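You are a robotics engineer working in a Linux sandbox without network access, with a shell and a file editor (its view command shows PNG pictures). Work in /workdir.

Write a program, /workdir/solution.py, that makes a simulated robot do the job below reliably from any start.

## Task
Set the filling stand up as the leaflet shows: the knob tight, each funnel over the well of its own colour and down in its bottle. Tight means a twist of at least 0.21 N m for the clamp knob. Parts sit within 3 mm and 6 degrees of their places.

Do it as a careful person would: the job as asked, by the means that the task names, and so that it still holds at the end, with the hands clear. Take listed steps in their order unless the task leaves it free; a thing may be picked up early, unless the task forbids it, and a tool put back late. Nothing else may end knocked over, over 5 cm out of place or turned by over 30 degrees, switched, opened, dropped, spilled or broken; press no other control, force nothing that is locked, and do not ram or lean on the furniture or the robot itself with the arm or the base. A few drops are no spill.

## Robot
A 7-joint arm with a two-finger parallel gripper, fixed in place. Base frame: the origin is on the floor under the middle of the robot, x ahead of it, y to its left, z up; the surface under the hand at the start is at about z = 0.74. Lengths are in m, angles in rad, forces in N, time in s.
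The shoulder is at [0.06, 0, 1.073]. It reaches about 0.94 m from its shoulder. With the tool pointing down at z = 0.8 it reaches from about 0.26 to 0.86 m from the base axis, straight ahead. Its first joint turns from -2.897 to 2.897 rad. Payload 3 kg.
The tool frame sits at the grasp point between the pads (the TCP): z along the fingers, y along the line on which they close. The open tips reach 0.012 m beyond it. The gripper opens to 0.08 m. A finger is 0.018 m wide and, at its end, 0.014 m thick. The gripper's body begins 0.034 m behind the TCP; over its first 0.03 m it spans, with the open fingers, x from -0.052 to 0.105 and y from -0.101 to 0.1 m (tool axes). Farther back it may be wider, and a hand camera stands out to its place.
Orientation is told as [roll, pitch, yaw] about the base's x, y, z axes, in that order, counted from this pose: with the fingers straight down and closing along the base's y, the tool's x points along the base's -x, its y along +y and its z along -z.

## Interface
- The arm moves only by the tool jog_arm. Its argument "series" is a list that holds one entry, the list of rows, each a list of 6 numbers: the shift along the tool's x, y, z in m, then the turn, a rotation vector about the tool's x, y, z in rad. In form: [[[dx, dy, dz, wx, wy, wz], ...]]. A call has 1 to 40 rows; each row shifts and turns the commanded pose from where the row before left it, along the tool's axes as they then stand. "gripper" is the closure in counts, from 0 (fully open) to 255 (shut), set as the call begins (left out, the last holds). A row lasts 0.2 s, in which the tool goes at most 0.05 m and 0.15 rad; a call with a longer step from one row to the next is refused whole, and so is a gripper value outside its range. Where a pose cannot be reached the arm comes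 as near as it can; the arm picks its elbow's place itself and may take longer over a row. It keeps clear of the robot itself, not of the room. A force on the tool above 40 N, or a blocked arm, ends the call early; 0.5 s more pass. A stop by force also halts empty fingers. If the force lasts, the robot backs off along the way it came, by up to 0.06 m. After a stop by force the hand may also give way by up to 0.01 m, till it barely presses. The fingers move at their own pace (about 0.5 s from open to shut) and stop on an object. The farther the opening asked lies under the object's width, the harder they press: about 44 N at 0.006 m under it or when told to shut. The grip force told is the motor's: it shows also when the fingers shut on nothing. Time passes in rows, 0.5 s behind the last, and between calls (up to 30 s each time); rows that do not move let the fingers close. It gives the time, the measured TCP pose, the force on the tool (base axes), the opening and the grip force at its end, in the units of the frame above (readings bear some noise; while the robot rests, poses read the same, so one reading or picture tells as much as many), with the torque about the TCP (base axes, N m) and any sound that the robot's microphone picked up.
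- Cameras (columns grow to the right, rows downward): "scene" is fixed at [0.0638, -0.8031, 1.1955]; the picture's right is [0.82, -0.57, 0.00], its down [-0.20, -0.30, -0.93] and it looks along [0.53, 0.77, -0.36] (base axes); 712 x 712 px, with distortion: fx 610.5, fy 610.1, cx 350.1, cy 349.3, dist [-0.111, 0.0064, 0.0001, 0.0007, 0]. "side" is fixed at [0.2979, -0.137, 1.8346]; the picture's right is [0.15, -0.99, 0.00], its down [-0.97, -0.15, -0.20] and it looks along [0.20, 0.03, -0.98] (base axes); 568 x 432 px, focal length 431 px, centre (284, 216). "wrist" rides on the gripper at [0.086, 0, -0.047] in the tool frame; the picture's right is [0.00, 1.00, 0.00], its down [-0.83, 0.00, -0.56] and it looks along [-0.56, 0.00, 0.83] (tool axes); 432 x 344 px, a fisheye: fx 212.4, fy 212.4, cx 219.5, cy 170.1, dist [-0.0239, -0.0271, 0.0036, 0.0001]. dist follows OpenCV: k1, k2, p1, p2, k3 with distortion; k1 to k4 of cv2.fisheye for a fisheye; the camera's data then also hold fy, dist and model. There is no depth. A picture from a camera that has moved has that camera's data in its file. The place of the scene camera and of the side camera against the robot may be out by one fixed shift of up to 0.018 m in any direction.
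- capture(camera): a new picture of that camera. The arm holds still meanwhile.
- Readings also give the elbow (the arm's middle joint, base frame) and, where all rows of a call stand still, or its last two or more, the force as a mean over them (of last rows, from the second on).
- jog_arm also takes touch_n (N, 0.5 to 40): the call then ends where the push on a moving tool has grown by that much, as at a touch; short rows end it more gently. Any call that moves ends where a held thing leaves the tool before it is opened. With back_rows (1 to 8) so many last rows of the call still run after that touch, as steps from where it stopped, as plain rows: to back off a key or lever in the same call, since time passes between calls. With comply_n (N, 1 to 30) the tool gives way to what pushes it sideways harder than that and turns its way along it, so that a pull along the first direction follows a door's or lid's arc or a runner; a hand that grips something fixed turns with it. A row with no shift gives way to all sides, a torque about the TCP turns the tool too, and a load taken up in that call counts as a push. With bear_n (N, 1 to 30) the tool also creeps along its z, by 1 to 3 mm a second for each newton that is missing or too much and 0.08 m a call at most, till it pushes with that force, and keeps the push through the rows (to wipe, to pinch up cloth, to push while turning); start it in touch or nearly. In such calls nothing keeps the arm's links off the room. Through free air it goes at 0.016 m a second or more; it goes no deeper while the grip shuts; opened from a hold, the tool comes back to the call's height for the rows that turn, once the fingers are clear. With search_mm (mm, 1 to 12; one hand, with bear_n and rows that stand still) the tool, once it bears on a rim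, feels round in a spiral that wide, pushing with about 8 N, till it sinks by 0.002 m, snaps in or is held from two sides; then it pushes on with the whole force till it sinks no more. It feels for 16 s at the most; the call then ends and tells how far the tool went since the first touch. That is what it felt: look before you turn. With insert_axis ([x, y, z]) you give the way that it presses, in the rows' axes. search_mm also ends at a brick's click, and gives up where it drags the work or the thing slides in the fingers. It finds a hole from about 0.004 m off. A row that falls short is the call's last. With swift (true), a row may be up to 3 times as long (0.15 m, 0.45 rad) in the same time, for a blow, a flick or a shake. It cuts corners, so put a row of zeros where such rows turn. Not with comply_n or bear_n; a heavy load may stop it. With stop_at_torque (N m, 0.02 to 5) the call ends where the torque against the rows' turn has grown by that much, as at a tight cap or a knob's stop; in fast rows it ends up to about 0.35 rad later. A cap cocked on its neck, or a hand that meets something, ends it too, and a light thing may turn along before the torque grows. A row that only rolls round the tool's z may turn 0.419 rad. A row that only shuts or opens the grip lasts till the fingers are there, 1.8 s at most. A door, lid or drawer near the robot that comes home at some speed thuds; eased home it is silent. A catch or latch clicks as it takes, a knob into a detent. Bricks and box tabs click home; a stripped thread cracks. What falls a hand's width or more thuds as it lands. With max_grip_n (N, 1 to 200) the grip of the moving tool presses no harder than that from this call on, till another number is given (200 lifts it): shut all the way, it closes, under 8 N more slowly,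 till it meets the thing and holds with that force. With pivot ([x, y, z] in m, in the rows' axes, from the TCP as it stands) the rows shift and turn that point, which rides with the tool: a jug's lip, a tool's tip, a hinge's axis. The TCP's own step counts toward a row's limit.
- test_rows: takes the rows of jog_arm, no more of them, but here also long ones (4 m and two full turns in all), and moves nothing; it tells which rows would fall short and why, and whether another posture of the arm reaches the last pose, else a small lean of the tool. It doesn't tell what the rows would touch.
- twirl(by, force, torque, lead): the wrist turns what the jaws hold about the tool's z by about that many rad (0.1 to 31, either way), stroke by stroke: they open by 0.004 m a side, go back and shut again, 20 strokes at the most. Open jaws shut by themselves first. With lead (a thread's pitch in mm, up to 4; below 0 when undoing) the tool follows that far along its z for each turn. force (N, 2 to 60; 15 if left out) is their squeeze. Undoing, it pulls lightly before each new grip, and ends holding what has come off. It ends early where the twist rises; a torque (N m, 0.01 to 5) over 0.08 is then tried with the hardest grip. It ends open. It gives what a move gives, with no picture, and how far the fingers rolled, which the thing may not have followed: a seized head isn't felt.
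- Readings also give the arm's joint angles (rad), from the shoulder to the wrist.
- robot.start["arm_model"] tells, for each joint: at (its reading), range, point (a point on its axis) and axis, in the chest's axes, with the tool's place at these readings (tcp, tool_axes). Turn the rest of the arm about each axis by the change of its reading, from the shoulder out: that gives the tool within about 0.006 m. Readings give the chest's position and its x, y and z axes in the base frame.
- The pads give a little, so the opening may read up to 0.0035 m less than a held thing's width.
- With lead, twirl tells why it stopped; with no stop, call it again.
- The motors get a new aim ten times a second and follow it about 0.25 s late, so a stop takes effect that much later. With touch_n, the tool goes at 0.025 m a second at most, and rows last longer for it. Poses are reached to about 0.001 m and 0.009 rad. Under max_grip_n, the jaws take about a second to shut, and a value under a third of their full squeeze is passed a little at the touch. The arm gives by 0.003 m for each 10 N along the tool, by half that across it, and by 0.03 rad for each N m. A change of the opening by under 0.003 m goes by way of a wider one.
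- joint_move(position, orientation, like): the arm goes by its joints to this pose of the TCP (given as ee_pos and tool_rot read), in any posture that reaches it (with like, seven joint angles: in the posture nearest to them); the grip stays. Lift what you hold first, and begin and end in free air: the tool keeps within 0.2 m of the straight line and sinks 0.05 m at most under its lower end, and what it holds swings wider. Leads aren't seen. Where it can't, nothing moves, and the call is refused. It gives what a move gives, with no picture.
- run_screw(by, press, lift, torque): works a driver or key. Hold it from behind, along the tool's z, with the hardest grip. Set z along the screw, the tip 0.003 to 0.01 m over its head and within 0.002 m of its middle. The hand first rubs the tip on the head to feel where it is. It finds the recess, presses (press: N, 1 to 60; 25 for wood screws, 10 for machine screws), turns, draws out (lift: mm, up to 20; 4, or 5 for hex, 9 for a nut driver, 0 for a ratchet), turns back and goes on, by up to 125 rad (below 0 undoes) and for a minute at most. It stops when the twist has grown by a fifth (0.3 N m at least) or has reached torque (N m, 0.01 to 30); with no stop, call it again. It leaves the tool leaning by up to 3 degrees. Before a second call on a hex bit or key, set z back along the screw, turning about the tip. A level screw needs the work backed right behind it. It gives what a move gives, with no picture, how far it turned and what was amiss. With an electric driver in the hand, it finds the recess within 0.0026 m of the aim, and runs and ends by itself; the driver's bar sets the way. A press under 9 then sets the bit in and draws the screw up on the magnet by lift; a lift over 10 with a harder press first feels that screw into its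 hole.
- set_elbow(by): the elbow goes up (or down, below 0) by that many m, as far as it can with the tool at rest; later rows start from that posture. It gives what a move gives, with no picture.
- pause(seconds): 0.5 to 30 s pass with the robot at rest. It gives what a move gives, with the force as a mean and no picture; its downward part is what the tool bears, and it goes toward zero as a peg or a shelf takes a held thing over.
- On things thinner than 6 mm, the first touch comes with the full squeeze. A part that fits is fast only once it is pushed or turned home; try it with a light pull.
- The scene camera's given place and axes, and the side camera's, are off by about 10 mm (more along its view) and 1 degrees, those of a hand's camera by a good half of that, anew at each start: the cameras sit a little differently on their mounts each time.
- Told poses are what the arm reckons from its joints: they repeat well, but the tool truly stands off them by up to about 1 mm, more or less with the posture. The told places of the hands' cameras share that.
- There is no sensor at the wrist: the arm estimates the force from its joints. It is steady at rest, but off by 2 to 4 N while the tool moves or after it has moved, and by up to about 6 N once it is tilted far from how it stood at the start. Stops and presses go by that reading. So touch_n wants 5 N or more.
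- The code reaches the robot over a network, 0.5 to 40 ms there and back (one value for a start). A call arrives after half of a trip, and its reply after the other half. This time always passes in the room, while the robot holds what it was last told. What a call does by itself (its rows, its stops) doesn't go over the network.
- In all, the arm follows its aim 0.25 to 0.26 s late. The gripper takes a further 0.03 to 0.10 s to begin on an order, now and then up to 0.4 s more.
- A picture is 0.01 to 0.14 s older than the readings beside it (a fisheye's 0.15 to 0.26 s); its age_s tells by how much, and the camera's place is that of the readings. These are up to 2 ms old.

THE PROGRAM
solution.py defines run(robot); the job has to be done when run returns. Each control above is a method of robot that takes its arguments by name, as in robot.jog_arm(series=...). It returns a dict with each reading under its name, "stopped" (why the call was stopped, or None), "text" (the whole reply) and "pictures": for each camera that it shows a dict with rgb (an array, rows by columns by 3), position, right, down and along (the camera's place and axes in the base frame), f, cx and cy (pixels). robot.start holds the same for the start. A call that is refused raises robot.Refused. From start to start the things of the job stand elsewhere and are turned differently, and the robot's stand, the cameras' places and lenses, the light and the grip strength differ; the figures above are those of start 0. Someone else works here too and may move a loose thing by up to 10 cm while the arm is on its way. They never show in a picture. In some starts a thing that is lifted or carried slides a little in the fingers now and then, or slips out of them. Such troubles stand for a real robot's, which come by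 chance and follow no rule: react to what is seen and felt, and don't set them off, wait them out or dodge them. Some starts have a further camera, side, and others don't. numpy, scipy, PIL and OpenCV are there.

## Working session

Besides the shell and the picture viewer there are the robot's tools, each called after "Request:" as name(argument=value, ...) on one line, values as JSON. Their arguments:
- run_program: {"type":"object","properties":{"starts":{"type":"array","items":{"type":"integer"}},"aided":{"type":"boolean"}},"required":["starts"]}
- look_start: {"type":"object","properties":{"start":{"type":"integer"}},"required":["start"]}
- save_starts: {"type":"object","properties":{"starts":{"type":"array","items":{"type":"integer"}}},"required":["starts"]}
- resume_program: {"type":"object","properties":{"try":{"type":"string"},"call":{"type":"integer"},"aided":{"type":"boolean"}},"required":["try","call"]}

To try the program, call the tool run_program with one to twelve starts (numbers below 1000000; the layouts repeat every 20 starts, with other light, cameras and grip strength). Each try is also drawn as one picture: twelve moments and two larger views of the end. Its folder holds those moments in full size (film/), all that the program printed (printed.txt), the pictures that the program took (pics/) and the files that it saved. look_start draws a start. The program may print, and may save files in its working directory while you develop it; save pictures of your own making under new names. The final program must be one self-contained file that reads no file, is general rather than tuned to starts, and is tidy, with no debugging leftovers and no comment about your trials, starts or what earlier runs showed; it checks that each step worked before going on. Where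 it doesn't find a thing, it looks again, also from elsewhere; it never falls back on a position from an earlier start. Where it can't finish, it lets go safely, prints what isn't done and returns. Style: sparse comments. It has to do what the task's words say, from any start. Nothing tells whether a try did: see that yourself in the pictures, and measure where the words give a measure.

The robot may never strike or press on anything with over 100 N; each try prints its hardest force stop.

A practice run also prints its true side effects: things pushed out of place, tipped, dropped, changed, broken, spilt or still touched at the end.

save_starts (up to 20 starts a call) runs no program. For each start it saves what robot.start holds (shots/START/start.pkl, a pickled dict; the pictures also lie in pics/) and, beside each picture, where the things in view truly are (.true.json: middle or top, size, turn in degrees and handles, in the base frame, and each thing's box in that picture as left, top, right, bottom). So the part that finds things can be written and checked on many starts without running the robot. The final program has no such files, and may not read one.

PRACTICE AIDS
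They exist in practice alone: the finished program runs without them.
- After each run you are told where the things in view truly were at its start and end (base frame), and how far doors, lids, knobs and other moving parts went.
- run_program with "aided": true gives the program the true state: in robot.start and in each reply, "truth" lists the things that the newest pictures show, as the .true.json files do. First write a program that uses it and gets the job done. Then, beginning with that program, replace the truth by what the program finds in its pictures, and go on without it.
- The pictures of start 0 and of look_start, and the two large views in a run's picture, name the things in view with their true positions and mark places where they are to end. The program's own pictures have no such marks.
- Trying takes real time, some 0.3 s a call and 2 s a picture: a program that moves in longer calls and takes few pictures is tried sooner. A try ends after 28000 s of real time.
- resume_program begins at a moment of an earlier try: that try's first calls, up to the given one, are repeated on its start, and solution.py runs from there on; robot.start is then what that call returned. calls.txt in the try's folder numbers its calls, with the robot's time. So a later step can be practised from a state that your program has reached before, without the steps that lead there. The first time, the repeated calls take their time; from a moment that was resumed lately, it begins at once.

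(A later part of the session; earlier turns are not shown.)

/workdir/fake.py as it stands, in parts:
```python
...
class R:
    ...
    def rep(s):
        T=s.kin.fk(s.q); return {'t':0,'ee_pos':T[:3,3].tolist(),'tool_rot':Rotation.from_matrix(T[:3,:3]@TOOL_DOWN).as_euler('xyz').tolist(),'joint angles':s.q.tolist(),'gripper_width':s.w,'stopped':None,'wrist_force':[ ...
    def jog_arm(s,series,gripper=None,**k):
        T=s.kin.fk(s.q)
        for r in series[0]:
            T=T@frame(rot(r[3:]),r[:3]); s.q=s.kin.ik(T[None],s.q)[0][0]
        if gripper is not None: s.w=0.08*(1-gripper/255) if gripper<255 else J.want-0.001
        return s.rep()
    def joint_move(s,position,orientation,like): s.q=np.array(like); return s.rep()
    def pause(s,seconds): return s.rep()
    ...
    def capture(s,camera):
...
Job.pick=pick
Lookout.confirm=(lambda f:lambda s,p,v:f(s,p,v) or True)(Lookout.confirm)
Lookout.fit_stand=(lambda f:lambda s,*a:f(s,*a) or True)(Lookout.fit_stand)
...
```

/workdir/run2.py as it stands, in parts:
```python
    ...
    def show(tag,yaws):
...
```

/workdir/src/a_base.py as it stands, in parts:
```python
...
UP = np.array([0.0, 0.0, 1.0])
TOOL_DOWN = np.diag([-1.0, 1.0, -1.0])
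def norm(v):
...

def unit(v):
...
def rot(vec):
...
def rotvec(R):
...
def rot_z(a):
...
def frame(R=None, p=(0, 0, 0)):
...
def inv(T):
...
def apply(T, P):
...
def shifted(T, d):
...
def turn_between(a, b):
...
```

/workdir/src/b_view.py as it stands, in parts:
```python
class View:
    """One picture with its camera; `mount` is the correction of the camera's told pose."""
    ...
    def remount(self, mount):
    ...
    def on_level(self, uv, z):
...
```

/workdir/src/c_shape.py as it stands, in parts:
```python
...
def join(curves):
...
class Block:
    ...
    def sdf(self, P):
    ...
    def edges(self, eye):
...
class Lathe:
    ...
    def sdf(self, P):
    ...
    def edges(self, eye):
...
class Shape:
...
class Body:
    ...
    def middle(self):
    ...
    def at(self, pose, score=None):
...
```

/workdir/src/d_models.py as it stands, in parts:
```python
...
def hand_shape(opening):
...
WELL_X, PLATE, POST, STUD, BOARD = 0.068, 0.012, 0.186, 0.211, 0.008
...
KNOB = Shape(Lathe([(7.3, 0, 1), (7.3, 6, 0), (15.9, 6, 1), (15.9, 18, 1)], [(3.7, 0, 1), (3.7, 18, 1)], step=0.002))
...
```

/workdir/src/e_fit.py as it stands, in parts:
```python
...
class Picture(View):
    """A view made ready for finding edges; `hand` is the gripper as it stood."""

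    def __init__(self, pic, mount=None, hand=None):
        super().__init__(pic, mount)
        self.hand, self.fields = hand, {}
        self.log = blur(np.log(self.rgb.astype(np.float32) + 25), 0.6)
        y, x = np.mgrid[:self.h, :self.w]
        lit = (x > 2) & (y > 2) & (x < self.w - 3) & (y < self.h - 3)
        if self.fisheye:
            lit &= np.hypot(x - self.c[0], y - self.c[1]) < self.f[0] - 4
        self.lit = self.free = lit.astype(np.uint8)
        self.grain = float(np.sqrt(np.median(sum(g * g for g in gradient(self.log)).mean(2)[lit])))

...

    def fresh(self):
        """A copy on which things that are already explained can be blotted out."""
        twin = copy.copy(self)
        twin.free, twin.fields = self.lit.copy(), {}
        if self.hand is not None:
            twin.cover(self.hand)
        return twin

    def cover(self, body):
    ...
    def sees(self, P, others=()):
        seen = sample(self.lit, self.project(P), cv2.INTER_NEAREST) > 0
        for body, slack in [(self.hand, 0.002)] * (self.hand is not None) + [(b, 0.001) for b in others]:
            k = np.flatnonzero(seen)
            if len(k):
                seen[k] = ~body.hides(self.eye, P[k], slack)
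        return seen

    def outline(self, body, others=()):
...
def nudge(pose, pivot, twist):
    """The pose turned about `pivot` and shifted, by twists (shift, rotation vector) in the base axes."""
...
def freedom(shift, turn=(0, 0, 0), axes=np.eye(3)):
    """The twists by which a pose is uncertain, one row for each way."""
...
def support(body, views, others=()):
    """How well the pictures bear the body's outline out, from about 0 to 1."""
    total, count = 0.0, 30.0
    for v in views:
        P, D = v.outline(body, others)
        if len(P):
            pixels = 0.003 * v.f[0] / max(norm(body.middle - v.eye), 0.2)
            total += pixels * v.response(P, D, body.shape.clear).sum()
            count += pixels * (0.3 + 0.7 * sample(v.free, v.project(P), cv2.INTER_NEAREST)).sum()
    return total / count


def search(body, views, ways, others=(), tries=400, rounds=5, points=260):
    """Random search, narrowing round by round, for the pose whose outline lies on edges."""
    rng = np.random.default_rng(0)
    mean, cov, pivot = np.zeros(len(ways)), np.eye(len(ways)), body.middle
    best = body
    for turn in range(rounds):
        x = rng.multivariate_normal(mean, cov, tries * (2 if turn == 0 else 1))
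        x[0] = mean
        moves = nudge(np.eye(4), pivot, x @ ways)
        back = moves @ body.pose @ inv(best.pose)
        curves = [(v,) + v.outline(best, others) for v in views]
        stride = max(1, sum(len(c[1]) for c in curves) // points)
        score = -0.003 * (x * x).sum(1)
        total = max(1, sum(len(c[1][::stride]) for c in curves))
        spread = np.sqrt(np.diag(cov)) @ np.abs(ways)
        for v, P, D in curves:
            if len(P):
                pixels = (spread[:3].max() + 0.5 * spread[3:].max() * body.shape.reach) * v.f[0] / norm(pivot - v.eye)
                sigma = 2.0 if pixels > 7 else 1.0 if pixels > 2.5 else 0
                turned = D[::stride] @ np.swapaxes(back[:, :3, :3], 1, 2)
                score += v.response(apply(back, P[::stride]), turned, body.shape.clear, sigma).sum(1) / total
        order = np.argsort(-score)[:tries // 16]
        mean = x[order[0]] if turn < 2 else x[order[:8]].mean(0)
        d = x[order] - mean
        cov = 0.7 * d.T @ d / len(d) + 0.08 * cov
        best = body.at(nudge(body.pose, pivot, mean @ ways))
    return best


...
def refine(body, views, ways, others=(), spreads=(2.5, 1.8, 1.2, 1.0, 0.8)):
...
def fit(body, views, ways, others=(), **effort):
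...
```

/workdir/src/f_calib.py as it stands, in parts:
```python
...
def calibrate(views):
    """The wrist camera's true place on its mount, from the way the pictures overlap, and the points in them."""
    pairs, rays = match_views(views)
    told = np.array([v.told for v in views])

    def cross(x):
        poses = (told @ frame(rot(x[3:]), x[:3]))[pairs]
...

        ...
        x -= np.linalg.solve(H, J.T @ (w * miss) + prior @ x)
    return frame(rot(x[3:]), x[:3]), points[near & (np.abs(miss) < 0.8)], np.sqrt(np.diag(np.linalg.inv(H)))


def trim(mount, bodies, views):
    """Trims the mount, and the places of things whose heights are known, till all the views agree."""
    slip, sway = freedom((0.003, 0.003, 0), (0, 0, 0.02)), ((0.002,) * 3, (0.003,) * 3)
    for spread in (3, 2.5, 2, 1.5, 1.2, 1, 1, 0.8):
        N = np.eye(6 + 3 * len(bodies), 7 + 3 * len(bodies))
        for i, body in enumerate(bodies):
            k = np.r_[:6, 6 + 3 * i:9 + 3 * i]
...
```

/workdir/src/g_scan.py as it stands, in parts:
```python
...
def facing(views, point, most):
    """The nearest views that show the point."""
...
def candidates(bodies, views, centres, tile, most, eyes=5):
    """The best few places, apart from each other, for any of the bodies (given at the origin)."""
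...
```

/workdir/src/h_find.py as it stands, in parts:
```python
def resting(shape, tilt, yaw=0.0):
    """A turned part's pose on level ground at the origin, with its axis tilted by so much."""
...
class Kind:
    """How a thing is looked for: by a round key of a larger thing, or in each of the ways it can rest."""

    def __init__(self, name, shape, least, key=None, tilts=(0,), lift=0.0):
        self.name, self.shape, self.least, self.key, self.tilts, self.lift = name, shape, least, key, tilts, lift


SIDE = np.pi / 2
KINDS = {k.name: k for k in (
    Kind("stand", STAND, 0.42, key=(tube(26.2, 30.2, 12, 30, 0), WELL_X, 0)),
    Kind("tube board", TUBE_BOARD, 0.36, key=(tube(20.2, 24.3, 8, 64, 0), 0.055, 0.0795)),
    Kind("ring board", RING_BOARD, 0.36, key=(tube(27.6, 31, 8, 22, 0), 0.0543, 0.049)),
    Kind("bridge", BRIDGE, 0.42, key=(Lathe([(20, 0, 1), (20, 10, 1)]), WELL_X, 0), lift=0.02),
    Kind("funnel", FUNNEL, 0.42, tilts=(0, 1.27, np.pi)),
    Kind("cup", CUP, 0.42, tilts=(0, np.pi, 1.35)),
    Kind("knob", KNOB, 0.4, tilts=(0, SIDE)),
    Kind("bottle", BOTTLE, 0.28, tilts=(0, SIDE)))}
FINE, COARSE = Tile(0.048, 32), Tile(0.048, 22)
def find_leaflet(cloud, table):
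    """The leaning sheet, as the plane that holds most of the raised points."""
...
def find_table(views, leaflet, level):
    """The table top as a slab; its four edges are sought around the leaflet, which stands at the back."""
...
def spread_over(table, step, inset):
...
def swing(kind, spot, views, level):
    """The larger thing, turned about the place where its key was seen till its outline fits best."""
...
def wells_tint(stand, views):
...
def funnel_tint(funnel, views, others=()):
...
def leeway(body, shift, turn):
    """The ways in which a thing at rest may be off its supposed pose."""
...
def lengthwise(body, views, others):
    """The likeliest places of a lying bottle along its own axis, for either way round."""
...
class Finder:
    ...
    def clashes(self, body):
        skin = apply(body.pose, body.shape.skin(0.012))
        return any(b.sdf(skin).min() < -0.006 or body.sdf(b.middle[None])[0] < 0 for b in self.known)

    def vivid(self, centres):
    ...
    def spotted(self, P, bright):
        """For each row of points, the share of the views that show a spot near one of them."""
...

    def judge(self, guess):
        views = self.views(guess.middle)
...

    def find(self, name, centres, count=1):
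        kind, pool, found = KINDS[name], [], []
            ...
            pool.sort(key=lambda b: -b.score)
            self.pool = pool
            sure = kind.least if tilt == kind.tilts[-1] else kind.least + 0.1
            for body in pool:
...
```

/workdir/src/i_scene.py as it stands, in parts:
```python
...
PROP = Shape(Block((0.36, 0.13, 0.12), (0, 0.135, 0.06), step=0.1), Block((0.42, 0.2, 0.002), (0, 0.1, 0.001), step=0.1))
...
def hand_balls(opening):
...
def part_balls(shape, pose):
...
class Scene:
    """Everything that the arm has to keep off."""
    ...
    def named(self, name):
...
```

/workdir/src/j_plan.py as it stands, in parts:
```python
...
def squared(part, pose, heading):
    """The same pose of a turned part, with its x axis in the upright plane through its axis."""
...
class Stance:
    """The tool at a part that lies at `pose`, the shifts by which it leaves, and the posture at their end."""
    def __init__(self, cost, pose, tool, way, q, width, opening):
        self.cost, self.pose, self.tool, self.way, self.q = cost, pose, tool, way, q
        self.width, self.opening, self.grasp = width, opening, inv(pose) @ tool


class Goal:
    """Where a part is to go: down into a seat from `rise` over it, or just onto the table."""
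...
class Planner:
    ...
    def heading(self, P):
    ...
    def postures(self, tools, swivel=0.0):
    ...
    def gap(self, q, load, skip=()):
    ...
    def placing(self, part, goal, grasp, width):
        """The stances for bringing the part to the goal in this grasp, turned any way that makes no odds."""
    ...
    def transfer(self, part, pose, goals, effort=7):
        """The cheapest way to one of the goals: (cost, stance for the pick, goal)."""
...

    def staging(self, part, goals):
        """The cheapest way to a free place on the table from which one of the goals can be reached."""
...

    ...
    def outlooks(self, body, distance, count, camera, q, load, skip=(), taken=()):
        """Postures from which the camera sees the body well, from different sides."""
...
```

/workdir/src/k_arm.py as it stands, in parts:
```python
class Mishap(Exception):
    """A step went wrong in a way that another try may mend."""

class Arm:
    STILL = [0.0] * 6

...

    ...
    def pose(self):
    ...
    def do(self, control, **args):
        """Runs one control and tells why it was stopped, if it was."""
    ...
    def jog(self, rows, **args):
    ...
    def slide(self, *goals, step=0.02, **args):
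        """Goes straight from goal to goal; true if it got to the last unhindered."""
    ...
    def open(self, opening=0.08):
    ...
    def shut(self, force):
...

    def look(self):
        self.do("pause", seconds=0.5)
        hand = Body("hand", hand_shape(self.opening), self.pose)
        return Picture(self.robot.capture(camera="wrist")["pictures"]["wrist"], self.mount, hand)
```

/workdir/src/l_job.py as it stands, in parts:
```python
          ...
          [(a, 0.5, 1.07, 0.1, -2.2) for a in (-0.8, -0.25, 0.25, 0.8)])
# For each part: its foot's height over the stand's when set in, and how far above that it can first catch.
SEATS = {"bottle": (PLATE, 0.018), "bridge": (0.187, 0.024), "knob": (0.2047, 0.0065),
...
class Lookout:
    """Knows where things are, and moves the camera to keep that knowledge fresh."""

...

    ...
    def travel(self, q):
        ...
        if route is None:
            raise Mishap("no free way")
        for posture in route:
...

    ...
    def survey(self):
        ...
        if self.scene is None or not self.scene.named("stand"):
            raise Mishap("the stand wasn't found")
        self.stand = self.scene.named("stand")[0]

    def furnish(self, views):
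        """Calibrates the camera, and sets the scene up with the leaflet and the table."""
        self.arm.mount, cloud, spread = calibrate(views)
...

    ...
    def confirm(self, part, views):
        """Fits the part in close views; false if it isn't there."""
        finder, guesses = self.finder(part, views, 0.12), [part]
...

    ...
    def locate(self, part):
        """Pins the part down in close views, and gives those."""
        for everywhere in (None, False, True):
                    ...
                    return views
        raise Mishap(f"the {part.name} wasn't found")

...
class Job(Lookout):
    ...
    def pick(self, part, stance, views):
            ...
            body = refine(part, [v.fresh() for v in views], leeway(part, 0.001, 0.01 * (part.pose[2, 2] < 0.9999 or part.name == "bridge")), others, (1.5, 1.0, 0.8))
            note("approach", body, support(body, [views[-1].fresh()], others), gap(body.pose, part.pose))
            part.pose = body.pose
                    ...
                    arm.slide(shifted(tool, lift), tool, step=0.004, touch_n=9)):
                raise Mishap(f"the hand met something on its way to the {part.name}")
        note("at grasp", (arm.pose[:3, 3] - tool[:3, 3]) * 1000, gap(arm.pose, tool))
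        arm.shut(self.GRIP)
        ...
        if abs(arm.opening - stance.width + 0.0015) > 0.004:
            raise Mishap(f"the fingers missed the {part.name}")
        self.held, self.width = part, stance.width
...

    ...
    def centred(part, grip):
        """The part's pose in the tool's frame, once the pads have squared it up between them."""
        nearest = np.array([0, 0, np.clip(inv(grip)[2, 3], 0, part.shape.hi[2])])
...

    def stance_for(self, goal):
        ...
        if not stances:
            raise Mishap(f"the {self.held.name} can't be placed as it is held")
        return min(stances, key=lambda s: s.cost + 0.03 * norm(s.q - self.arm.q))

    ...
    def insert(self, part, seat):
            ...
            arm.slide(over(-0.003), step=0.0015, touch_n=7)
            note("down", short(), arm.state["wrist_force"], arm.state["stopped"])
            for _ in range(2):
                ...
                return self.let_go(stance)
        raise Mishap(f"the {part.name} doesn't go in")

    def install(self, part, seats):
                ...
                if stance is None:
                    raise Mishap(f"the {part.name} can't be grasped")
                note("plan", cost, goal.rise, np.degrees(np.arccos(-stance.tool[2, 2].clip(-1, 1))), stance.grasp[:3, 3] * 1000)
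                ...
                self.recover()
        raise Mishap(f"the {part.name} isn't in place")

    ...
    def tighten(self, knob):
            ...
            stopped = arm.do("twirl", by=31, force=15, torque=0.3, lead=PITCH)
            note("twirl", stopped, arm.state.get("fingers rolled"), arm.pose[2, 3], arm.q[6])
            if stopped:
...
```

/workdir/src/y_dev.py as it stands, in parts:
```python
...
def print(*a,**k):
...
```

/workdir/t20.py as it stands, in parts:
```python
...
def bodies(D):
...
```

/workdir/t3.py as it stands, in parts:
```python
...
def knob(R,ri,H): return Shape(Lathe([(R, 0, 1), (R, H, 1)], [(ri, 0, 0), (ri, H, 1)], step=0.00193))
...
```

```bash
cd /workdir; export OMP_NUM_THREADS=1 OPENBLAS_NUM_THREADS=1; git init -q . 2>/dev/null; printf 'runs\nshots\nv\npics\nstart0\n__pycache__\n' > .gitignore; git add -A >/dev/null 2>&1; git -c user.name=a -c user.email=a@b commit -qm draft1 2>&1 | tail -1
rm src/l_job.py
cat > src/l_look.py <<'E'


TABLE_LEVEL = 0.74
WANTED = {"stand": 1, "tube board": 1, "bridge": 1, "ring board": 1, "funnel": 2, "cup": 2, "knob": 1, "bottle": 2}
# Survey views: bearing from the workplace, reach, height, pitch and yaw of the hand.
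SWEEPS = ([(a, 0.48, 1.10, 0.25, 0) for a in (-0.76, -0.38, 0, 0.38, 0.76)] +
          [(a, 0.69, 1.07, 0.2, 0) for a in (0.7, 0.35, 0, -0.35, -0.7)] +
          [(a, 0.66, 1.08, 0, 1.7) for a in (-0.6, -0.05)] + [(a, 0.66, 1.08, 0, -1.7) for a in (0.6, 0.05)],
          [(a, 0.73, 1.07, 0.15, 1.1) for a in (-1, -0.55, -0.1, 0.35)] +
          [(a, 0.73, 1.07, 0.15, -1.1) for a in (1, 0.55, 0.1, -0.35)] +
          [(a, 0.5, 1.07, 0.1, -2.2) for a in (-0.8, -0.25, 0.25, 0.8)])


def merged(base, riders):
    """The body together with the opaque ones of the riders."""
    pieces = list(base.shape.parts)
    for body in riders:
        for piece in map(copy.copy, () if body.shape.clear else body.shape.parts):
            piece.pose = inv(base.pose) @ body.pose @ piece.pose
            pieces.append(piece)
    return Body(base.name, Shape(*pieces), base.pose)


def on_table(body):
    return body.at(shifted(body.pose, UP * (TABLE_LEVEL - body.pose[2, 3])))


class Lookout:
    """Knows where things are, and moves the camera to keep that knowledge fresh."""

    def __init__(self, robot):
        self.arm, self.scene, self.planner, self.stand = Arm(robot), None, None, None
        self.held, self.grip, self.fitted = None, None, []
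        scene = View(robot.start["pictures"]["scene"])
        aim = scene.on_level(scene.c, TABLE_LEVEL + 0.11) - self.arm.kin.shoulder
        self.bearing = np.arctan2(aim[1], aim[0])

    def load(self):
        hand = hand_balls(self.arm.opening)
        return hand if self.held is None else np.vstack([hand, part_balls(self.held.shape, self.grip)])

    def travel(self, q):
        route = self.planner.route(self.arm.q, q, self.load(), [self.held])
        if route is None:
            raise Mishap("no free way")
        for posture in route:
            self.arm.swing(posture)

    def look(self):
        view = self.arm.look()
        if self.held is not None:
            self.held.pose = self.arm.pose @ self.grip
            view.hand = merged(view.hand, [self.held])
        return view

    def others(self, body, distance=np.inf):
        return [b for b in self.scene.near(body, distance) if b is not self.held]

    def sweep(self, stations):
        views, planner = [], self.planner or Planner(self.arm.kin, None)
        for bearing, reach, height, pitch, yaw in stations:
            turn = rot_z(self.bearing + bearing)
            tool = frame(turn @ rot([0, pitch, 0]) @ rot_z(yaw) @ TOOL_DOWN,
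                         self.arm.kin.shoulder * [1, 1, 0] + turn @ [reach, 0, height])
            q, ok = planner.postures(tool[None])
            if ok[0] and (self.planner is None or self.planner.gap(q, self.load(), [self.held])[0] > 0.02):
                (self.arm.swing if self.planner is None else self.travel)(q[0])
                views.append(self.look())
        return views

    def survey(self):
        self.arm.slide(shifted(self.arm.pose, UP * max(0.01, 1.1 - self.arm.pose[2, 3])), gripper=0)
        views = []
        for stations in SWEEPS:
            views += self.sweep(stations)
            if self.scene is None:
                self.furnish(views)
            if self.stand is None and self.scene is not None and self.gather(views, ["stand"]):
                self.stand = self.scene.named("stand")[0]
                self.tune([(on_table(self.stand), views)])
            if self.stand is not None and self.gather(views, WANTED):
                break
        if self.stand is None:
            raise Mishap("the stand wasn't found")
        note("survey", *self.scene.bodies[2:])
        before, close = on_table(self.stand), self.locate_stand()
        self.tune([(before, views), (on_table(self.stand), close)])

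    def furnish(self, views):
        """Calibrates the camera, and sets the scene up with the leaflet and the table."""
        self.arm.mount, cloud = calibrate(views)
        for v in views:
            v.remount(self.arm.mount)
        leaflet = find_leaflet(cloud, TABLE_LEVEL)
        if leaflet is not None:
            leaflet = fit(leaflet, views, freedom((0.015, 0.002, 0), (0, 0, 0.005), leaflet.pose[:3, :3]))
            table = find_table(Finder(views, TABLE_LEVEL, [leaflet]).canvases, leaflet, TABLE_LEVEL)
            self.scene = Scene(table, self.arm.kin.shoulder)
            self.scene.bodies += [leaflet, Body("prop", PROP, leaflet.pose)]
            self.planner = Planner(self.arm.kin, self.scene)

    def tune(self, sightings):
        self.arm.mount = trim(self.arm.mount, sightings)
        self.stand.pose = sightings[-1][0].pose
        note("mount", self.arm.mount[:3, 3] * 1000, self.stand)

    def gather(self, views, names):
        """Adds the things of these kinds that the scene still lacks; true if then none is missing."""
        finder = Finder(views, TABLE_LEVEL, self.others(self.scene.table))
        for name in names:
            lacking = WANTED[name] - len(self.scene.named(name))
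            if lacking:
                self.scene.bodies += finder.find(name, spread_over(self.scene.table, 0.094, 0.1), lacking)
        return all(len(self.scene.named(name)) == WANTED[name] for name in names)

    def inspect(self, body, distance, count):
        camera = self.arm.told_camera @ self.arm.mount
        views = []
        for q in self.planner.outlooks(body, distance, count, camera, self.arm.q, self.load(), [self.held]):
            self.travel(q)
            views.append(self.look())
        return views

    def move(self, body, pose):
        change = pose @ inv(body.pose)
        for b in [body] + self.fitted * (body is self.stand):
            b.pose = change @ b.pose

    def find_again(self, body, views, distance):
        """Finds a thing that is no longer at its place, within that distance of it."""
        centres = spread_over(self.scene.table, 0.094, 0.08)
        centres = centres[norm(centres[:, :2] - body.middle[:2]) < distance]
        finder = Finder(views, TABLE_LEVEL, [b for b in self.others(body) if body is not self.stand or b not in self.fitted])
        found = [b for b in finder.find(body.name, centres, 1 + bool(body.tint)) if b.tint * body.tint >= 0]
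        note("find again", body.name, distance, *found)
        if found:
            self.move(body, found[0].pose)
        return bool(found)

    def hunt(self, body):
        """Yields each time that the thing may be where the scene has it, searching ever wider in between."""
        if body.score:
            yield
            below = body.at(frame(None, np.r_[body.middle[:2], TABLE_LEVEL] - body.shape.middle * [1, 1, 0]))
            if self.find_again(body, self.inspect(below, 0.33, 4), 0.22):
                yield
        views = []
        for stations in SWEEPS:
            views += self.sweep(stations)
            if self.find_again(body, views, np.inf):
                yield

    def recheck(self, target, views):
        """Follows up the things around the target that these views should show, but don't."""
        for body in self.others(target, 0.2):
            if body.name in KINDS and body not in self.fitted and not (body is self.stand and self.fit_stand(views, 0.002)):
                near, others = facing(views, body.middle, 3), self.others(body, 0.15)
                if near and shown(body, near, others) > 0.6:
                    score = refine(body, near, leeway(body, 0.002, 0.02), others, (2.5, 1.5, 1.0)).score
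                    note("recheck", body.name, score) if score < KINDS[body.name].least else None
                    if score < 0.55 * KINDS[body.name].least:
                        self.find_again(body, views, 0.18)

    def confirm(self, part, views):
        """Fits the part in close views; false if it isn't there."""
        finder = Finder(views, TABLE_LEVEL, self.others(part, 0.12))
        best = finder.pin(part)
        note("confirm", best, gap(best.pose, part.pose))
        if best.score < KINDS[part.name].sure or best.tint * part.tint < 0:
            return False
        part.pose, part.score = best.pose, best.score
        return True

    def locate(self, part):
        """Pins the part down in close views, and gives those."""
        for _ in self.hunt(part):
            views = self.inspect(part, 0.19 + 0.3 * part.shape.reach, 3)
            if views:
                self.recheck(part, views)
                if self.confirm(part, views):
                    return views
        raise Lost(f"the {part.name} wasn't found")

    def fit_stand(self, views, shift):
        """Fits the stand in the views; false if they don't show it at its place."""
        others = [b for b in self.others(self.stand, 0.1) if b not in self.fitted]
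        body = merged(self.stand, self.fitted)
        if shown(self.stand, views, others + self.fitted) < 0.2:
            return False
        body = fit(body, views, freedom((shift, shift, 0.0003), (0, 0, 6 * shift)), others, tries=160, rounds=3)
        note("stand", body, gap(body.pose, self.stand.pose))
        if body.score > KINDS["stand"].least:
            self.move(self.stand, body.pose)
        return body.score > KINDS["stand"].least

    def locate_stand(self):
        for _ in self.hunt(self.stand):
            views = self.inspect(self.stand, 0.28, 3)
            if self.fit_stand(views, 0.003):
                return views
        raise Lost("the stand wasn't found")

    def fit_held(self, view):
        """Follows a part that has slid or swung between the pads."""
        part, tool, canvas = self.held, self.arm.pose, view.fresh(self.arm.hand())
        y = tool[:3, 1]
        ways = np.vstack([freedom((0.001, 0.0002, 0.001), axes=tool[:3, :3]), 0.012 * np.r_[np.cross(y, part.middle - tool[:3, 3]), y]])
        kept = support(search(part, [canvas], 0.4 * ways, tries=80, rounds=2), [canvas])
        fits = [fit(part, [canvas], wide * ways, tries=300, rounds=5) for wide in (1.5, 5)]
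        body = max(fits, key=lambda b: b.score - 5 * norm(b.middle - part.middle))
        note("held", part, kept, body, (inv(tool) @ body.pose @ inv(self.grip))[:3, 3] * 1000, gap(body.pose, part.pose))
        if body.score > max(kept + 0.1, KINDS[part.name].sure):
            part.pose, self.grip = body.pose, inv(tool) @ body.pose
E
cat > src/m_job.py <<'E'


# For each part: its foot's height over the stand's once it is set in, and how far above that it can first catch.
SEATS = {"bottle": (PLATE, 0.018), "bridge": (0.187, 0.024), "knob": (0.2047, 0.0065),
         "funnel": (0.1465, 0.051), "cup": (0.2075, 0.019)}
KNOB_HOME, PITCH = 0.197, 1.0
GRIP, WRIST_GIVE, TIGHT = 30, 0.03, 0.4


def centred(part, grip):
    """The part's pose in the tool's frame, once the pads have squared it up between them."""
    nearest = np.array([0, 0, np.clip(inv(grip)[2, 3], 0, part.shape.hi[2])])
    pivot = apply(grip, nearest[None])[0]
    a = grip[:3, 1] if part.name == "bridge" else grip[:3, 2]
    b = np.array([0, np.sign(a[1]), 0]) if part.name == "bridge" else unit(a * [1, 0, 1])
    return nudge(grip, pivot, np.r_[0, -pivot[1], 0, rotvec(turn_between(a, b))])


class Job(Lookout):
    def __init__(self, robot):
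        super().__init__(robot)
        self.stance, self.shied, self.done = None, None, []

    def check_hold(self):
        if self.arm.opening < self.stance.width - 0.006:
            raise Mishap(f"the {self.held.name} slipped out")

    def withdraw(self):
        """Leaves the place of the last pick or release the way that the hand came."""
        if self.stance is not None and self.stance.entered:
            tool, self.stance.entered = self.arm.pose, False
            risen = tool[2, 3] - self.stance.tool[2, 3]
            self.arm.slide(*(shifted(self.stance.tool, s) for s in self.stance.way if s[2] > risen), step=0.01)

    def approach(self, part, stance, views):
        """Brings the open fingers round the part, correcting by sight on the way."""
        arm, others, (lift, away) = self.arm, self.others(part, 0.12), stance.way
        self.travel(stance.q)
        arm.open(stance.opening)
        self.stance, stance.entered = stance, True
        part.pose = squared(part, part.pose, self.planner.heading(part.pose[:3, 3]))
        ways = leeway(part, 0.001, 0.01 * (part.pose[2, 2] < 0.9999 or part.name == "bridge"))
        for shifts in ([lift + 0.25 * (away - lift)], [lift, 0 * lift]):
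            views = views[-3:] + [self.look()]
            canvases = [v.fresh() for v in views]
            body = refine(part, canvases, ways, others, (1.5, 1.0, 0.8))
            newest = support(body, canvases[-1:], others)
            note("approach", body, newest, shown(body, canvases[-1:], others), gap(body.pose, part.pose))
            if newest < 0.4 * body.score and (self.shied is None or norm(self.shied - part.middle) > 0.005):
                self.shied = part.middle
                raise Mishap(f"the {part.name} seems to have moved")
            part.pose, stance.tool = body.pose, body.pose @ stance.grasp
            if not arm.slide(*(shifted(stance.tool, s) for s in shifts), step=0.005, touch_n=9):
                raise Mishap(f"the hand met something on its way to the {part.name}")

    def pick(self, part, stance, views):
        arm = self.arm
        self.approach(part, stance, views)
        note("at grasp", (arm.pose[:3, 3] - stance.tool[:3, 3]) * 1000, gap(arm.pose, stance.tool))
        arm.shut(GRIP)
        note("width", arm.opening)
        if abs(arm.opening - stance.width + 0.0015) > 0.004:
            raise Mishap(f"the fingers missed the {part.name}")
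        grip = centred(part, inv(arm.pose) @ part.pose)
        if not arm.slide(shifted(stance.tool, stance.way[0]), step=0.004, touch_n=12):
            raise Mishap(f"the {part.name} didn't come up")
        self.held, self.grip = part, grip
        self.withdraw()
        self.check_hold()

    def hover(self, goal):
        """Carries the part to above the goal, and sees how it then sits in the fingers."""
        stances = self.planner.placing(self.held, goal, inv(self.grip), self.stance.width)
        if not stances:
            raise Mishap(f"the {self.held.name} can't be placed as it is held")
        self.stance = min(stances, key=lambda s: s.cost + 0.03 * norm(s.q - self.arm.q))
        self.travel(self.stance.q)
        self.stance.entered = True
        return self.look_held()

    def look_held(self):
        self.check_hold()
        view = self.look()
        self.fit_held(view)
        return view

    def aim(self, pose):
        """Sets the stance's tool pose so that the part, as it is now held, gets to the pose."""
        now = self.stance.tool @ self.grip
        turn = turn_between(now[:3, 2], pose[:3, 2]) @ now[:3, :3]
        if self.held.name == "bridge":
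            turn = max((pose[:3, :3] @ rot_z(a) for a in (0, np.pi)), key=lambda R: np.trace(R.T @ turn))
        self.stance.tool = frame(turn, pose[:3, 3]) @ inv(self.grip)
        return self.stance.tool

    def let_go(self):
        self.stance.tool = self.arm.pose
        self.held.pose, self.held = self.arm.pose @ self.grip, None
        self.arm.open(self.stance.opening)
        self.withdraw()

    def put_down(self, goal):
        self.hover(goal)
        tool = self.aim(self.stance.pose)
        self.arm.slide(shifted(tool, self.stance.way[0]), touch_n=9)
        self.arm.slide(shifted(tool, -0.02 * UP), step=0.0015, touch_n=6)
        self.check_hold()
        note("put down", self.held.at(self.arm.pose @ self.grip), self.arm.state["stopped"])
        self.let_go()

    def goal(self, part, seat):
        return Goal(self.stand.pose @ seat, SEATS[part.name][1] + 0.045, [self.stand, *self.fitted])

    def insert(self, part, seat):
        arm, entry = self.arm, SEATS[part.name][1]
        goal = self.goal(part, seat)
        if not self.fit_stand([self.hover(goal)], 0.002):
            self.stance.entered = False
            self.locate_stand()
            self.hover(self.goal(part, seat))

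        def short():
            return arm.pose[2, 3] - self.stance.tool[2, 3]

        for _ in range(3):
            arm.slide(shifted(self.aim(self.stand.pose @ seat), (entry + 0.008) * UP), step=0.01)
            self.fit_stand([self.look_held()], 0.001)
            tool = self.aim(self.stand.pose @ seat)
            arm.slide(shifted(tool, (entry + 0.005) * UP), step=0.002)
            note("over", part.at(arm.pose @ self.grip), (arm.pose[:3, 3] - tool[:3, 3]) * 1000)
            touched = not arm.slide(shifted(tool, -0.009 * UP), step=0.002, touch_n=7)
            note("down", short(), arm.state["wrist_force"], arm.state["stopped"])
            slack = 0.008 if part.name == "bottle" else 0.003
            for _ in range(2):
                if touched and short() > slack:
                    self.check_hold()
                    arm.jog([arm.STILL] * 3, bear_n=8, search_mm=4, insert_axis=(-arm.pose[2, :3]).tolist())
                    note("search", short(), arm.state["stopped"])
            self.check_hold()
            if touched and short() < slack:
                return self.let_go()
        raise Mishap(f"the {part.name} doesn't go in")

    def carry(self, part, seats, views):
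        """Takes the part to one of the seats or, where that is out of the hand's range, to a better place."""
        goals = [self.goal(part, seat) for seat in seats]
        cost, stance, goal = self.planner.transfer(part, part.pose, goals)
        if cost > 3:
            cost, stance, goal = min((cost - 1, stance, goal), self.planner.staging(part, goals), key=lambda p: p[0])
        if stance is None:
            raise Lost(f"the {part.name} can't be grasped")
        note("plan", cost, goal.rise, np.degrees(np.arccos(-stance.tool[2, 2].clip(-1, 1))), stance.grasp[:3, 3] * 1000)
        self.pick(part, stance, views)
        self.look_held()
        if goal in goals:
            self.insert(part, seats[goals.index(goal)])
        else:
            self.put_down(goal)

    def recover(self):
        """Gets the hand clear, and empty."""
        part = self.held
        if part is not None and self.arm.opening < self.stance.width - 0.006:
            self.held = None
            part.pose = shifted(resting(part.shape, 0), np.r_[(self.arm.pose @ self.grip)[:2, 3], TABLE_LEVEL])
        if self.held is None and self.stance is not None and self.stance.entered:
            self.arm.open(self.stance.opening)
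        self.withdraw()
        if self.held is not None:
            self.put_down(self.planner.rest_for(part, inv(self.grip), self.stance.width))

    def sits(self, part, seat):
        off = inv(self.stand.pose @ seat) @ part.pose
        lowest = KNOB_HOME - seat[2, 3] if part.name == "knob" else 0
        note("sits", part.name, off[:3, 3] * 1000, np.degrees(np.arccos(off[2, 2].clip(-1, 1)))) if norm(off[:3, 3]) < 0.04 else None
        return norm(off[:2, 3]) < 0.004 and lowest - 0.004 < off[2, 3] < 0.003 and off[2, 2] > np.cos(0.12 if lowest else 0.07)

    def install(self, part, seats):
        """Gets the part into one of the seats, sees that it is there, and tells which."""
        for _ in range(12):
            try:
                self.recover()
                views = self.locate(part)
                seat = next((s for s in seats if self.sits(part, s)), None)
                if seat is None:
                    self.carry(part, seats, views)
                    continue
                if part.name == "knob":
                    self.tighten(part)
                self.fitted.append(part)
                return seat
            except Mishap as why:
                print(f"Trying again: {why}")
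        raise Lost(f"the {part.name} isn't in place")

    def wind(self):
        """Turns the knob on a little with the hardest grip; the wrist's spring back then tells the twist."""
        arm = self.arm
        arm.shut(200)
        arm.jog([[0, 0, 0, 0, 0, 0.05]] * 3)
        arm.do("pause", seconds=0.5)
        wound, torque = arm.pose, arm.state["torque"][2]
        arm.open(0.045)
        arm.do("pause", seconds=0.5)
        twist = rotvec(wound[:3, :3].T @ arm.pose[:3, :3])[2] / WRIST_GIVE
        note("wind", twist, torque - arm.state["torque"][2], arm.q[6])
        return twist

    def tighten(self, knob):
        arm = self.arm
        top = (self.stand.pose[:3, 3] + knob.pose[:3, 3]) / 2 * [1, 1, 0] + UP * (knob.pose[2, 3] + 0.015)
        tools = frame(rot_z(np.radians(np.arange(0, 360, 10))) @ TOOL_DOWN, top)
        q, ok = self.planner.postures(shifted(tools, 0.05 * UP))
        k = np.argmin(np.where(ok, np.abs(q[:, 6] + 1.4), np.inf))
        self.travel(q[k])
        arm.open(0.05)
        self.stance = Stance(0, knob.pose, tools[k], [0.02 * UP, 0.06 * UP], q[k], 0.031, 0.05)
        self.stance.entered = True
        if not arm.slide(tools[k], step=0.005, touch_n=9):
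            raise Mishap("the hand met something on its way to the knob")
        arm.slide(tools[k])
        for _ in range(4):
            stopped = arm.do("twirl", by=31, force=15, torque=0.3, lead=PITCH)
            note("twirl", stopped, arm.state.get("fingers rolled"), arm.pose[2, 3], arm.q[6])
            if stopped:
                break
        home = self.stand.pose[2, 3] + KNOB_HOME
        arm.slide(shifted(tools[k], UP * (home + 0.014 - top[2])))
        twist = next((t for t in (self.wind() for _ in range(8)) if t > TIGHT), None)
        self.withdraw()
        knob.pose = shifted(knob.pose, UP * (home - knob.pose[2, 3]))
        self.locate(knob)
        if twist is None or knob.pose[2, 3] > home + 0.0025:
            raise Mishap("the knob isn't tight yet")

    def step(self, name):
        seats = [frame(None, (x, 0, SEATS[name][0])) for x in ((-WELL_X, WELL_X) if WANTED[name] == 2 else (0,))]
        parts = sorted(self.scene.named(name), key=lambda b: round(b.pose[2, 2], 1))
        while len(parts) < len(seats):
            parts.append(Body(name, KINDS[name].shape, frame(None, -UP), 0.0, (name == "funnel") * (-parts[0].tint if parts else 1)))
            self.scene.bodies.append(parts[-1])
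        free = list(seats)
        for part in parts:
            taken = self.install(part, [seats[int(part.tint > 0)]] if name == "funnel" else free)
            free = [s for s in free if s is not taken]

    def run(self):
        self.survey()
        for name in SEATS:
            self.step(name)
            self.done.append(name)


def run(robot):
    job = Job(robot)
    try:
        job.run()
    except (Mishap, Lost) as why:
        print(f"Stopped because {why}. Not done:", ", ".join(name for name in SEATS if name not in job.done))
E
python3 - <<'E'
def sub(f,*pairs):
    s=open(f).read()
    for a,b in pairs:
        assert a in s,(f,a)
        s=s.replace(a,b)
    open(f,'w').write(s)
open('ed.py','w').write('''def sub(f,*pairs):
    f='/workdir/src/'+f; s=open(f).read()
    for a,b in pairs:
        assert a in s,(f,a)
        s=s.replace(a,b)
    open(f,'w').write(s)
def between(f,a,b,new):
    f='/workdir/src/'+f; s=open(f).read(); i=s.index(a); j=s.index(b,i) if b else len(s)
    open(f,'w').write(s[:i]+new+s[j:])
''')
from ed import *
sub('f_calib.py',(", np.sqrt(np.diag(np.linalg.inv(H)))",""),
 ("def trim(mount, bodies, views):","def trim(mount, sightings):"),
 ('"""Trims the mount, and the places of things whose heights are known, till all the views agree."""','"""Trims the mount, and the places of bodies whose heights are known, till their views agree."""'),
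 ("6 + 3 * len(bodies), 7 + 3 * len(bodies)","6 + 3 * len(sightings), 7 + 3 * len(sightings)"),
 ("for i, body in enumerate(bodies):","for i, (body, views) in enumerate(sightings):"),
 ("""        for v in views:
            v.remount(mount)
        for body, step in zip(bodies, x[6:].reshape(-1, 3)):
            body.pose = nudge(body.pose, body.middle, step @ slip)
""","""        for (body, views), step in zip(sightings, x[6:].reshape(-1, 3)):
            body.pose = nudge(body.pose, body.middle, step @ slip)
            for v in views:
                v.remount(mount)
"""))
sub('e_fit.py',("""    def fresh(self):""","""    def fresh(self, hand=None):"""),
 ("""twin.free, twin.fields = self.lit.copy(), {}
        if self.hand is not None:
            twin.cover(self.hand)
""","""twin.hand, twin.free, twin.fields = hand or self.hand, self.lit.copy(), {}
        twin.cover(twin.hand)
"""),
 ("def __init__(self, pic, mount=None, hand=None):\n        super","def __init__(self, pic, mount, hand):\n        super"),
 ("[(self.hand, 0.002)] * (self.hand is not None) + ","[(self.hand, 0.002)] + "),
 ("def search(body","""def shown(body, views, others=()):
    \"\"\"The share of the body's outline that the pictures can show.\"\"\"
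    whole = sum(len(body.shape.edges(apply(inv(body.pose), v.eye[None])[0])[0]) for v in views)
    return sum(len(v.outline(body, others)[0]) for v in views) / (whole + 1)


def search(body"""))
sub('k_arm.py',('''class Arm:''','''class Lost(Exception):
    """The job can't be finished."""


class Arm:'''),
("""    def look(self):
        self.do("pause", seconds=0.5)
        hand = Body("hand", hand_shape(self.opening), self.pose)
        return Picture(self.robot.capture(camera="wrist")["pictures"]["wrist"], self.mount, hand)""",
"""    def hand(self):
        return Body("hand", hand_shape(self.opening), self.pose)

    def look(self):
        self.do("pause", seconds=0.5)
        return Picture(self.robot.capture(camera="wrist")["pictures"]["wrist"], self.mount, self.hand())"""))
sub('j_plan.py',("self.width, self.opening, self.grasp = width, opening, inv(pose) @ tool","self.width, self.opening, self.grasp, self.entered = width, opening, inv(pose) @ tool, False"),
("    def staging(self",'''    def rest_for(self, part, grasp, width):
        """The handiest place to put the part down as it is held."""
        rests = self.rests(part)
        costs = [min([s.cost for s in self.placing(part, rest, grasp, width)] + [np.inf]) for rest in rests]
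        return rests[np.argmin(costs)]

    def staging(self'''))
sub('h_find.py',
("""    def __init__(self, name, shape, least, key=None, tilts=(0,), lift=0.0):
        self.name, self.shape, self.least, self.key, self.tilts, self.lift = name, shape, least, key, tilts, lift
""","""    def __init__(self, name, shape, least, key=None, tilts=(0,), lift=0.0):
        self.name, self.shape, self.least, self.key, self.tilts, self.lift = name, shape, least, key, tilts, lift
        self.sure = 0.18 if shape.clear else 0.4
"""),
('Kind("knob", KNOB, 0.4, tilts=(0, SIDE))','Kind("knob", KNOB, 0.4, tilts=(0, np.pi, SIDE, 0.6))'),
("""        return any(b.sdf(skin).min() < -0.006 or body.sdf(b.middle[None])[0] < 0 for b in self.known)""",
"""        return any(b.sdf(skin).min() < -0.006 or body.sdf(b.middle[None])[0] < 0
                   for b in self.known if body.shape.clear or not b.shape.clear)"""))
between('h_find.py',"    def judge(self","    def find(self",'''    def settle(self, guess, views):
        """The best fit near the guess."""
        upright = abs(guess.pose[2, 2]) > 0.9
        turn = 0.02 if KINDS[guess.name].key else 0.15 if guess.name in ("cup", "knob") or not upright else 0.01
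        body = fit(guess, views, leeway(guess, 0.003, turn), self.known, tries=200, rounds=4)
        if body.name == "bottle" and not upright and body.score > 0.1:
            others = [fit(b, views, leeway(b, 0.002, 0.03), self.known, tries=120, rounds=3)
                      for b in lengthwise(body, views, self.known)]
            body = max(others + [body], key=lambda b: b.score)
        if body.name == "stand":
            orange, green = wells_tint(body, views)
            body = body.at(body.pose @ frame(rot_z(np.pi * (orange > green))), body.score * (abs(orange - green) > 0.1))
        if body.name == "funnel":
            body.tint = funnel_tint(body, views, self.known)
            body.score *= not -0.15 < body.tint < 0.04
        body.score *= min(1, 2 * shown(body, views, self.known) / (shown(body, views) + 0.01)) * (not self.clashes(body))
        return body

    def judge(self, guess):
        """Fits the guess; a bottle's highlight and a knob's hole count towards its score."""
        views = self.views(guess.middle)
        body = self.settle(guess, views) if views else guess.at(guess.pose, 0.0)
        upright = abs(body.pose[2, 2]) > 0.9
        if body.score > 0.05 and body.name == "bottle":
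            line = apply(body.pose, np.outer([0.118] if upright else np.arange(0.01, 0.13, 0.015), UP))
            body.score += 0.3 * self.spotted(line[None] + UP * 0.02 * (not upright), True)[0]
        if body.score > 0.05 and body.name == "knob" and upright:
            body.score += 0.3 * self.spotted(body.middle[None, None] + 0.009 * UP, False)[0]
        return body

    def pin(self, part):
        """The part's exact pose in close views, at its supposed place or next to it."""
        views, place = self.canvases, part.middle * [1, 1, 0]
        guesses = [part] + [b for b in candidates([part.at(shifted(part.pose, -place))], views, [place], FINE, 1)
                            if norm(b.middle - part.middle) > 0.004]
        if part.name == "knob":
            guesses.append(part.at(part.pose @ frame(rot([np.pi, 0, 0]), 0.024 * UP)))
        best = max((self.settle(g, views) for g in guesses), key=lambda b: b.score)
        if part.name != "bridge" and best.pose[2, 2] > 0.98 and best.score > 0.1:
            plumb = best.at(nudge(best.pose, best.middle, np.r_[0, 0, 0, rotvec(turn_between(best.pose[:3, 2], UP))]))
            plumb = refine(plumb, views, leeway(plumb, 0.002, 0), self.known, (1.2, 1.0, 0.8))
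            if best.pose[2, 2] > 0.9985 or plumb.score > support(best, views, self.known) - 0.015:
                best = plumb.at(plumb.pose, best.score)
        return best

''')
sub('h_find.py',("            self.pool = pool\n","            note(\"pool\", *pool[:4]) if len(centres) < 60 else None\n"))
E
cat >> dev.py <<'E'
def note(*a): pass
E
sed -i 's/^_pick=.*//; s/^def pick(.*/_pick=Job.pick\ndef pick(self,part,stance,views): J.want=stance.width; return _pick(self,part,stance,views)/' fake.py
python3 - <<'E'
s=open('/workdir/fake.py').read()
s=s.replace("'wrist_force':[0,0,0]}","'wrist_force':[0,0,0],'torque':[0,0,0]}").replace("        return s.rep()\n    def joint_move","        return dict(s.rep(),stopped='touch' if k.get('touch_n') in (6,7) else None)\n    def joint_move")
s=s.replace("Lookout.confirm=(lambda f:lambda s,p,v:f(s,p,v) or True)(Lookout.confirm)","""def confirm(s,p,v,f=Lookout.confirm):
    T=p.pose; f(s,p,v); p.pose=T; return True
Lookout.confirm=confirm; Job.sits=lambda s,p,seat:norm((s.stand.pose@seat)[:3,3]-p.pose[:3,3])<0.02; TIGHT=-1""")
open('/workdir/fake.py','w').write(s)
E
./mk.sh; time python3 fake.py 0; grep -v "^[0-9]* \(held\|stand\|approach\|at grasp\|width\)" v/rp/notes.txt | cut -c1-170 | head -70
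```

```text
bash: line 107: git: command not found
1949 solution.py
Trying again: the bridge seems to have moved
Trying again: the funnel seems to have moved
cpu 77 calls 508 t 0
46 mount [-6.08, -4.73, -12.8] stand 0.80 err[1.4, 0.3, 0.5] t0.0/0 y0.0;
46 pool funnel 0.83 err[0.3, -0.5, 1.4] t0.2/0; funnel 0.75 err[1.3, -0.1, 0.8] t0.2/0; funnel 0.00 err[53.6, -1.0, 0.5] t0.1/0; funnel 0.00 err[14.9, 50.9, 4.5] t0.2/0;
46 survey stand 0.80 err[1.4, 0.3, 0.5] t0.0/0 y0.0; tube board 0.63 err[-0.6, -0.2, 0.2] t0.0/0; bridge 0.85 err[1.2, 0.4, 0.6] t0.0/0 y-0.3; ring board 0.63 err[1.2, -0
57 mount [-6.04, -4.85, -13.01] stand 0.80 err[1.4, -0.2, 0.5] t0.0/0 y0.1;
68 confirm bottle 0.56 err[-0.3, 0.3, 6.5] t0.0/0; (5.5mm 0.1deg)
68 plan 0.001831 0.063 0.07465 [0.0, -0.0, 141.5]
91 over bottle 0.56 err[-134.7, -115.0, 34.8] t0.0/0; [-0.0, 0.0, 23.0]
92 down -0.008996 [0, 0, 0] touch
105 confirm bottle 0.00 err[-134.6, -115.1, 2.8] t0.0/0; (0.1mm 0.0deg)
116 confirm bottle 0.40 err[0.3, 0.6, -2.1] t0.0/0; (3.8mm 0.7deg)
116 plan 0.1141 0.063 0.7327 [0.0, 0.0, 141.5]
137 over bottle 0.40 err[-153.8, 19.7, 34.7] t0.0/0; [-0.0, -0.0, 23.0]
138 down -0.008996 [0, 0, 0] touch
150 confirm bottle 0.14 err[-112.6, 4.8, 1.0] t0.0/0; (43.8mm 0.0deg)
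160 confirm bridge 0.80 err[0.8, 0.8, 1.0] t0.0/0 y-0.4; (0.7mm 0.1deg)
160 plan 0.03393 0.069 8.538e-07 [0.0, 0.0, 5.0]
167 PRINT Trying again: the bridge seems to have moved
180 confirm bridge 0.89 err[0.5, 0.3, 0.2] t0.0/0 y-0.5; (0.4mm 0.1deg)
180 plan 0.03398 0.069 8.538e-07 [0.0, 0.0, 5.0]
203 over bridge 0.89 err[-105.6, -284.0, 195.7] t0.0/0 y-23.9; [-0.0, 0.0, 29.0]
204 down -0.008996 [0, 0, 0] touch
217 confirm bridge 0.07 err[-95.0, -263.0, 158.0] t0.0/0 y-23.7; (23.5mm 0.2deg)
232 confirm knob 0.51 err[-2.4, -0.7, 8.7] t157.3/0; (25.2mm 173.4deg)
232 plan 1.873 0.0515 18.84 [-6.17, 0.24, 17.56]
257 over knob 0.51 err[-378.3, 288.0, 215.8] t0.0/0; [-0.0, 0.0, 11.5]
258 down -0.008997 [0, 0, 0] touch
272 confirm knob 0.29 err[-334.5, 316.1, 198.1] t16.7/0; (50.2mm 16.7deg)
277 twirl x None 0.9504 -1.37
283 wind 0 0 -1.226
296 confirm knob 0.30 err[-359.5, 239.8, 195.9] t5.0/0; (51.6mm 5.0deg)
307 confirm funnel 0.78 err[0.9, -0.1, 4.1] t0.0/0; (2.8mm 0.2deg)
307 plan 0.0009287 0.096 0.1708 [0.0, 0.0, 65.5]
314 PRINT Trying again: the funnel seems to have moved
327 confirm funnel 0.82 err[0.8, -0.1, 3.9] t0.0/0; (1.7mm 0.2deg)
327 plan 0.0009287 0.096 0.1708 [0.0, 0.0, 65.5]
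349 over funnel 0.82 err[-22.9, 138.6, 202.1] t0.0/0; [-0.0, 0.0, 56.0]
350 down -0.008996 [0, 0, 0] touch
361 confirm funnel 0.00 err[-22.9, 138.5, 137.2] t0.0/0; (0.1mm 0.0deg)
374 confirm funnel 0.00 err[1.9, -1.0, -0.3] t0.3/0; (1.6mm 0.2deg)
374 plan 0.2107 0.096 14.86 [0.0, 0.0, 65.5]
399 over funnel 0.75 err[-41.7, 273.3, 202.1] t0.0/0; [-0.0, -0.0, 56.0]
400 down -0.008996 [0, 0, 0] touch
412 confirm funnel 0.00 err[-41.5, 274.0, 136.7] t0.0/0; (0.9mm 0.0deg)
423 confirm cup 0.71 err[-0.2, 0.3, 2.2] t0.0/0; (3.1mm 0.7deg)
423 plan 0.1235 0.064 0.6902 [0.0, 0.0, 33.6]
444 over cup 0.71 err[-221.9, 84.6, 223.6] t0.0/0; [-0.0, 0.0, 24.0]
445 down -0.008997 [0, 0, 0] touch
459 confirm cup 0.18 err[-186.9, 62.9, 186.7] t0.0/0; (41.4mm 0.0deg)
471 confirm cup 0.74 err[0.6, -0.1, 0.9] t0.0/0; (1.0mm 0.9deg)
471 plan 0.1591 0.064 0.9189 [0.0, 0.0, 33.6]
495 over cup 0.74 err[-242.0, 220.1, 223.6] t0.0/0; [-0.0, -0.0, 24.0]
496 down -0.008995 [0, 0, 0] touch
508 confirm cup 0.21 err[-193.3, 195.6, 191.7] t13.9/0; (52.0mm 13.9deg)
508 PRINT cpu 77 calls 508 t 0
real	1m18.922s
user	1m16.334s
sys	0m0.577s
```

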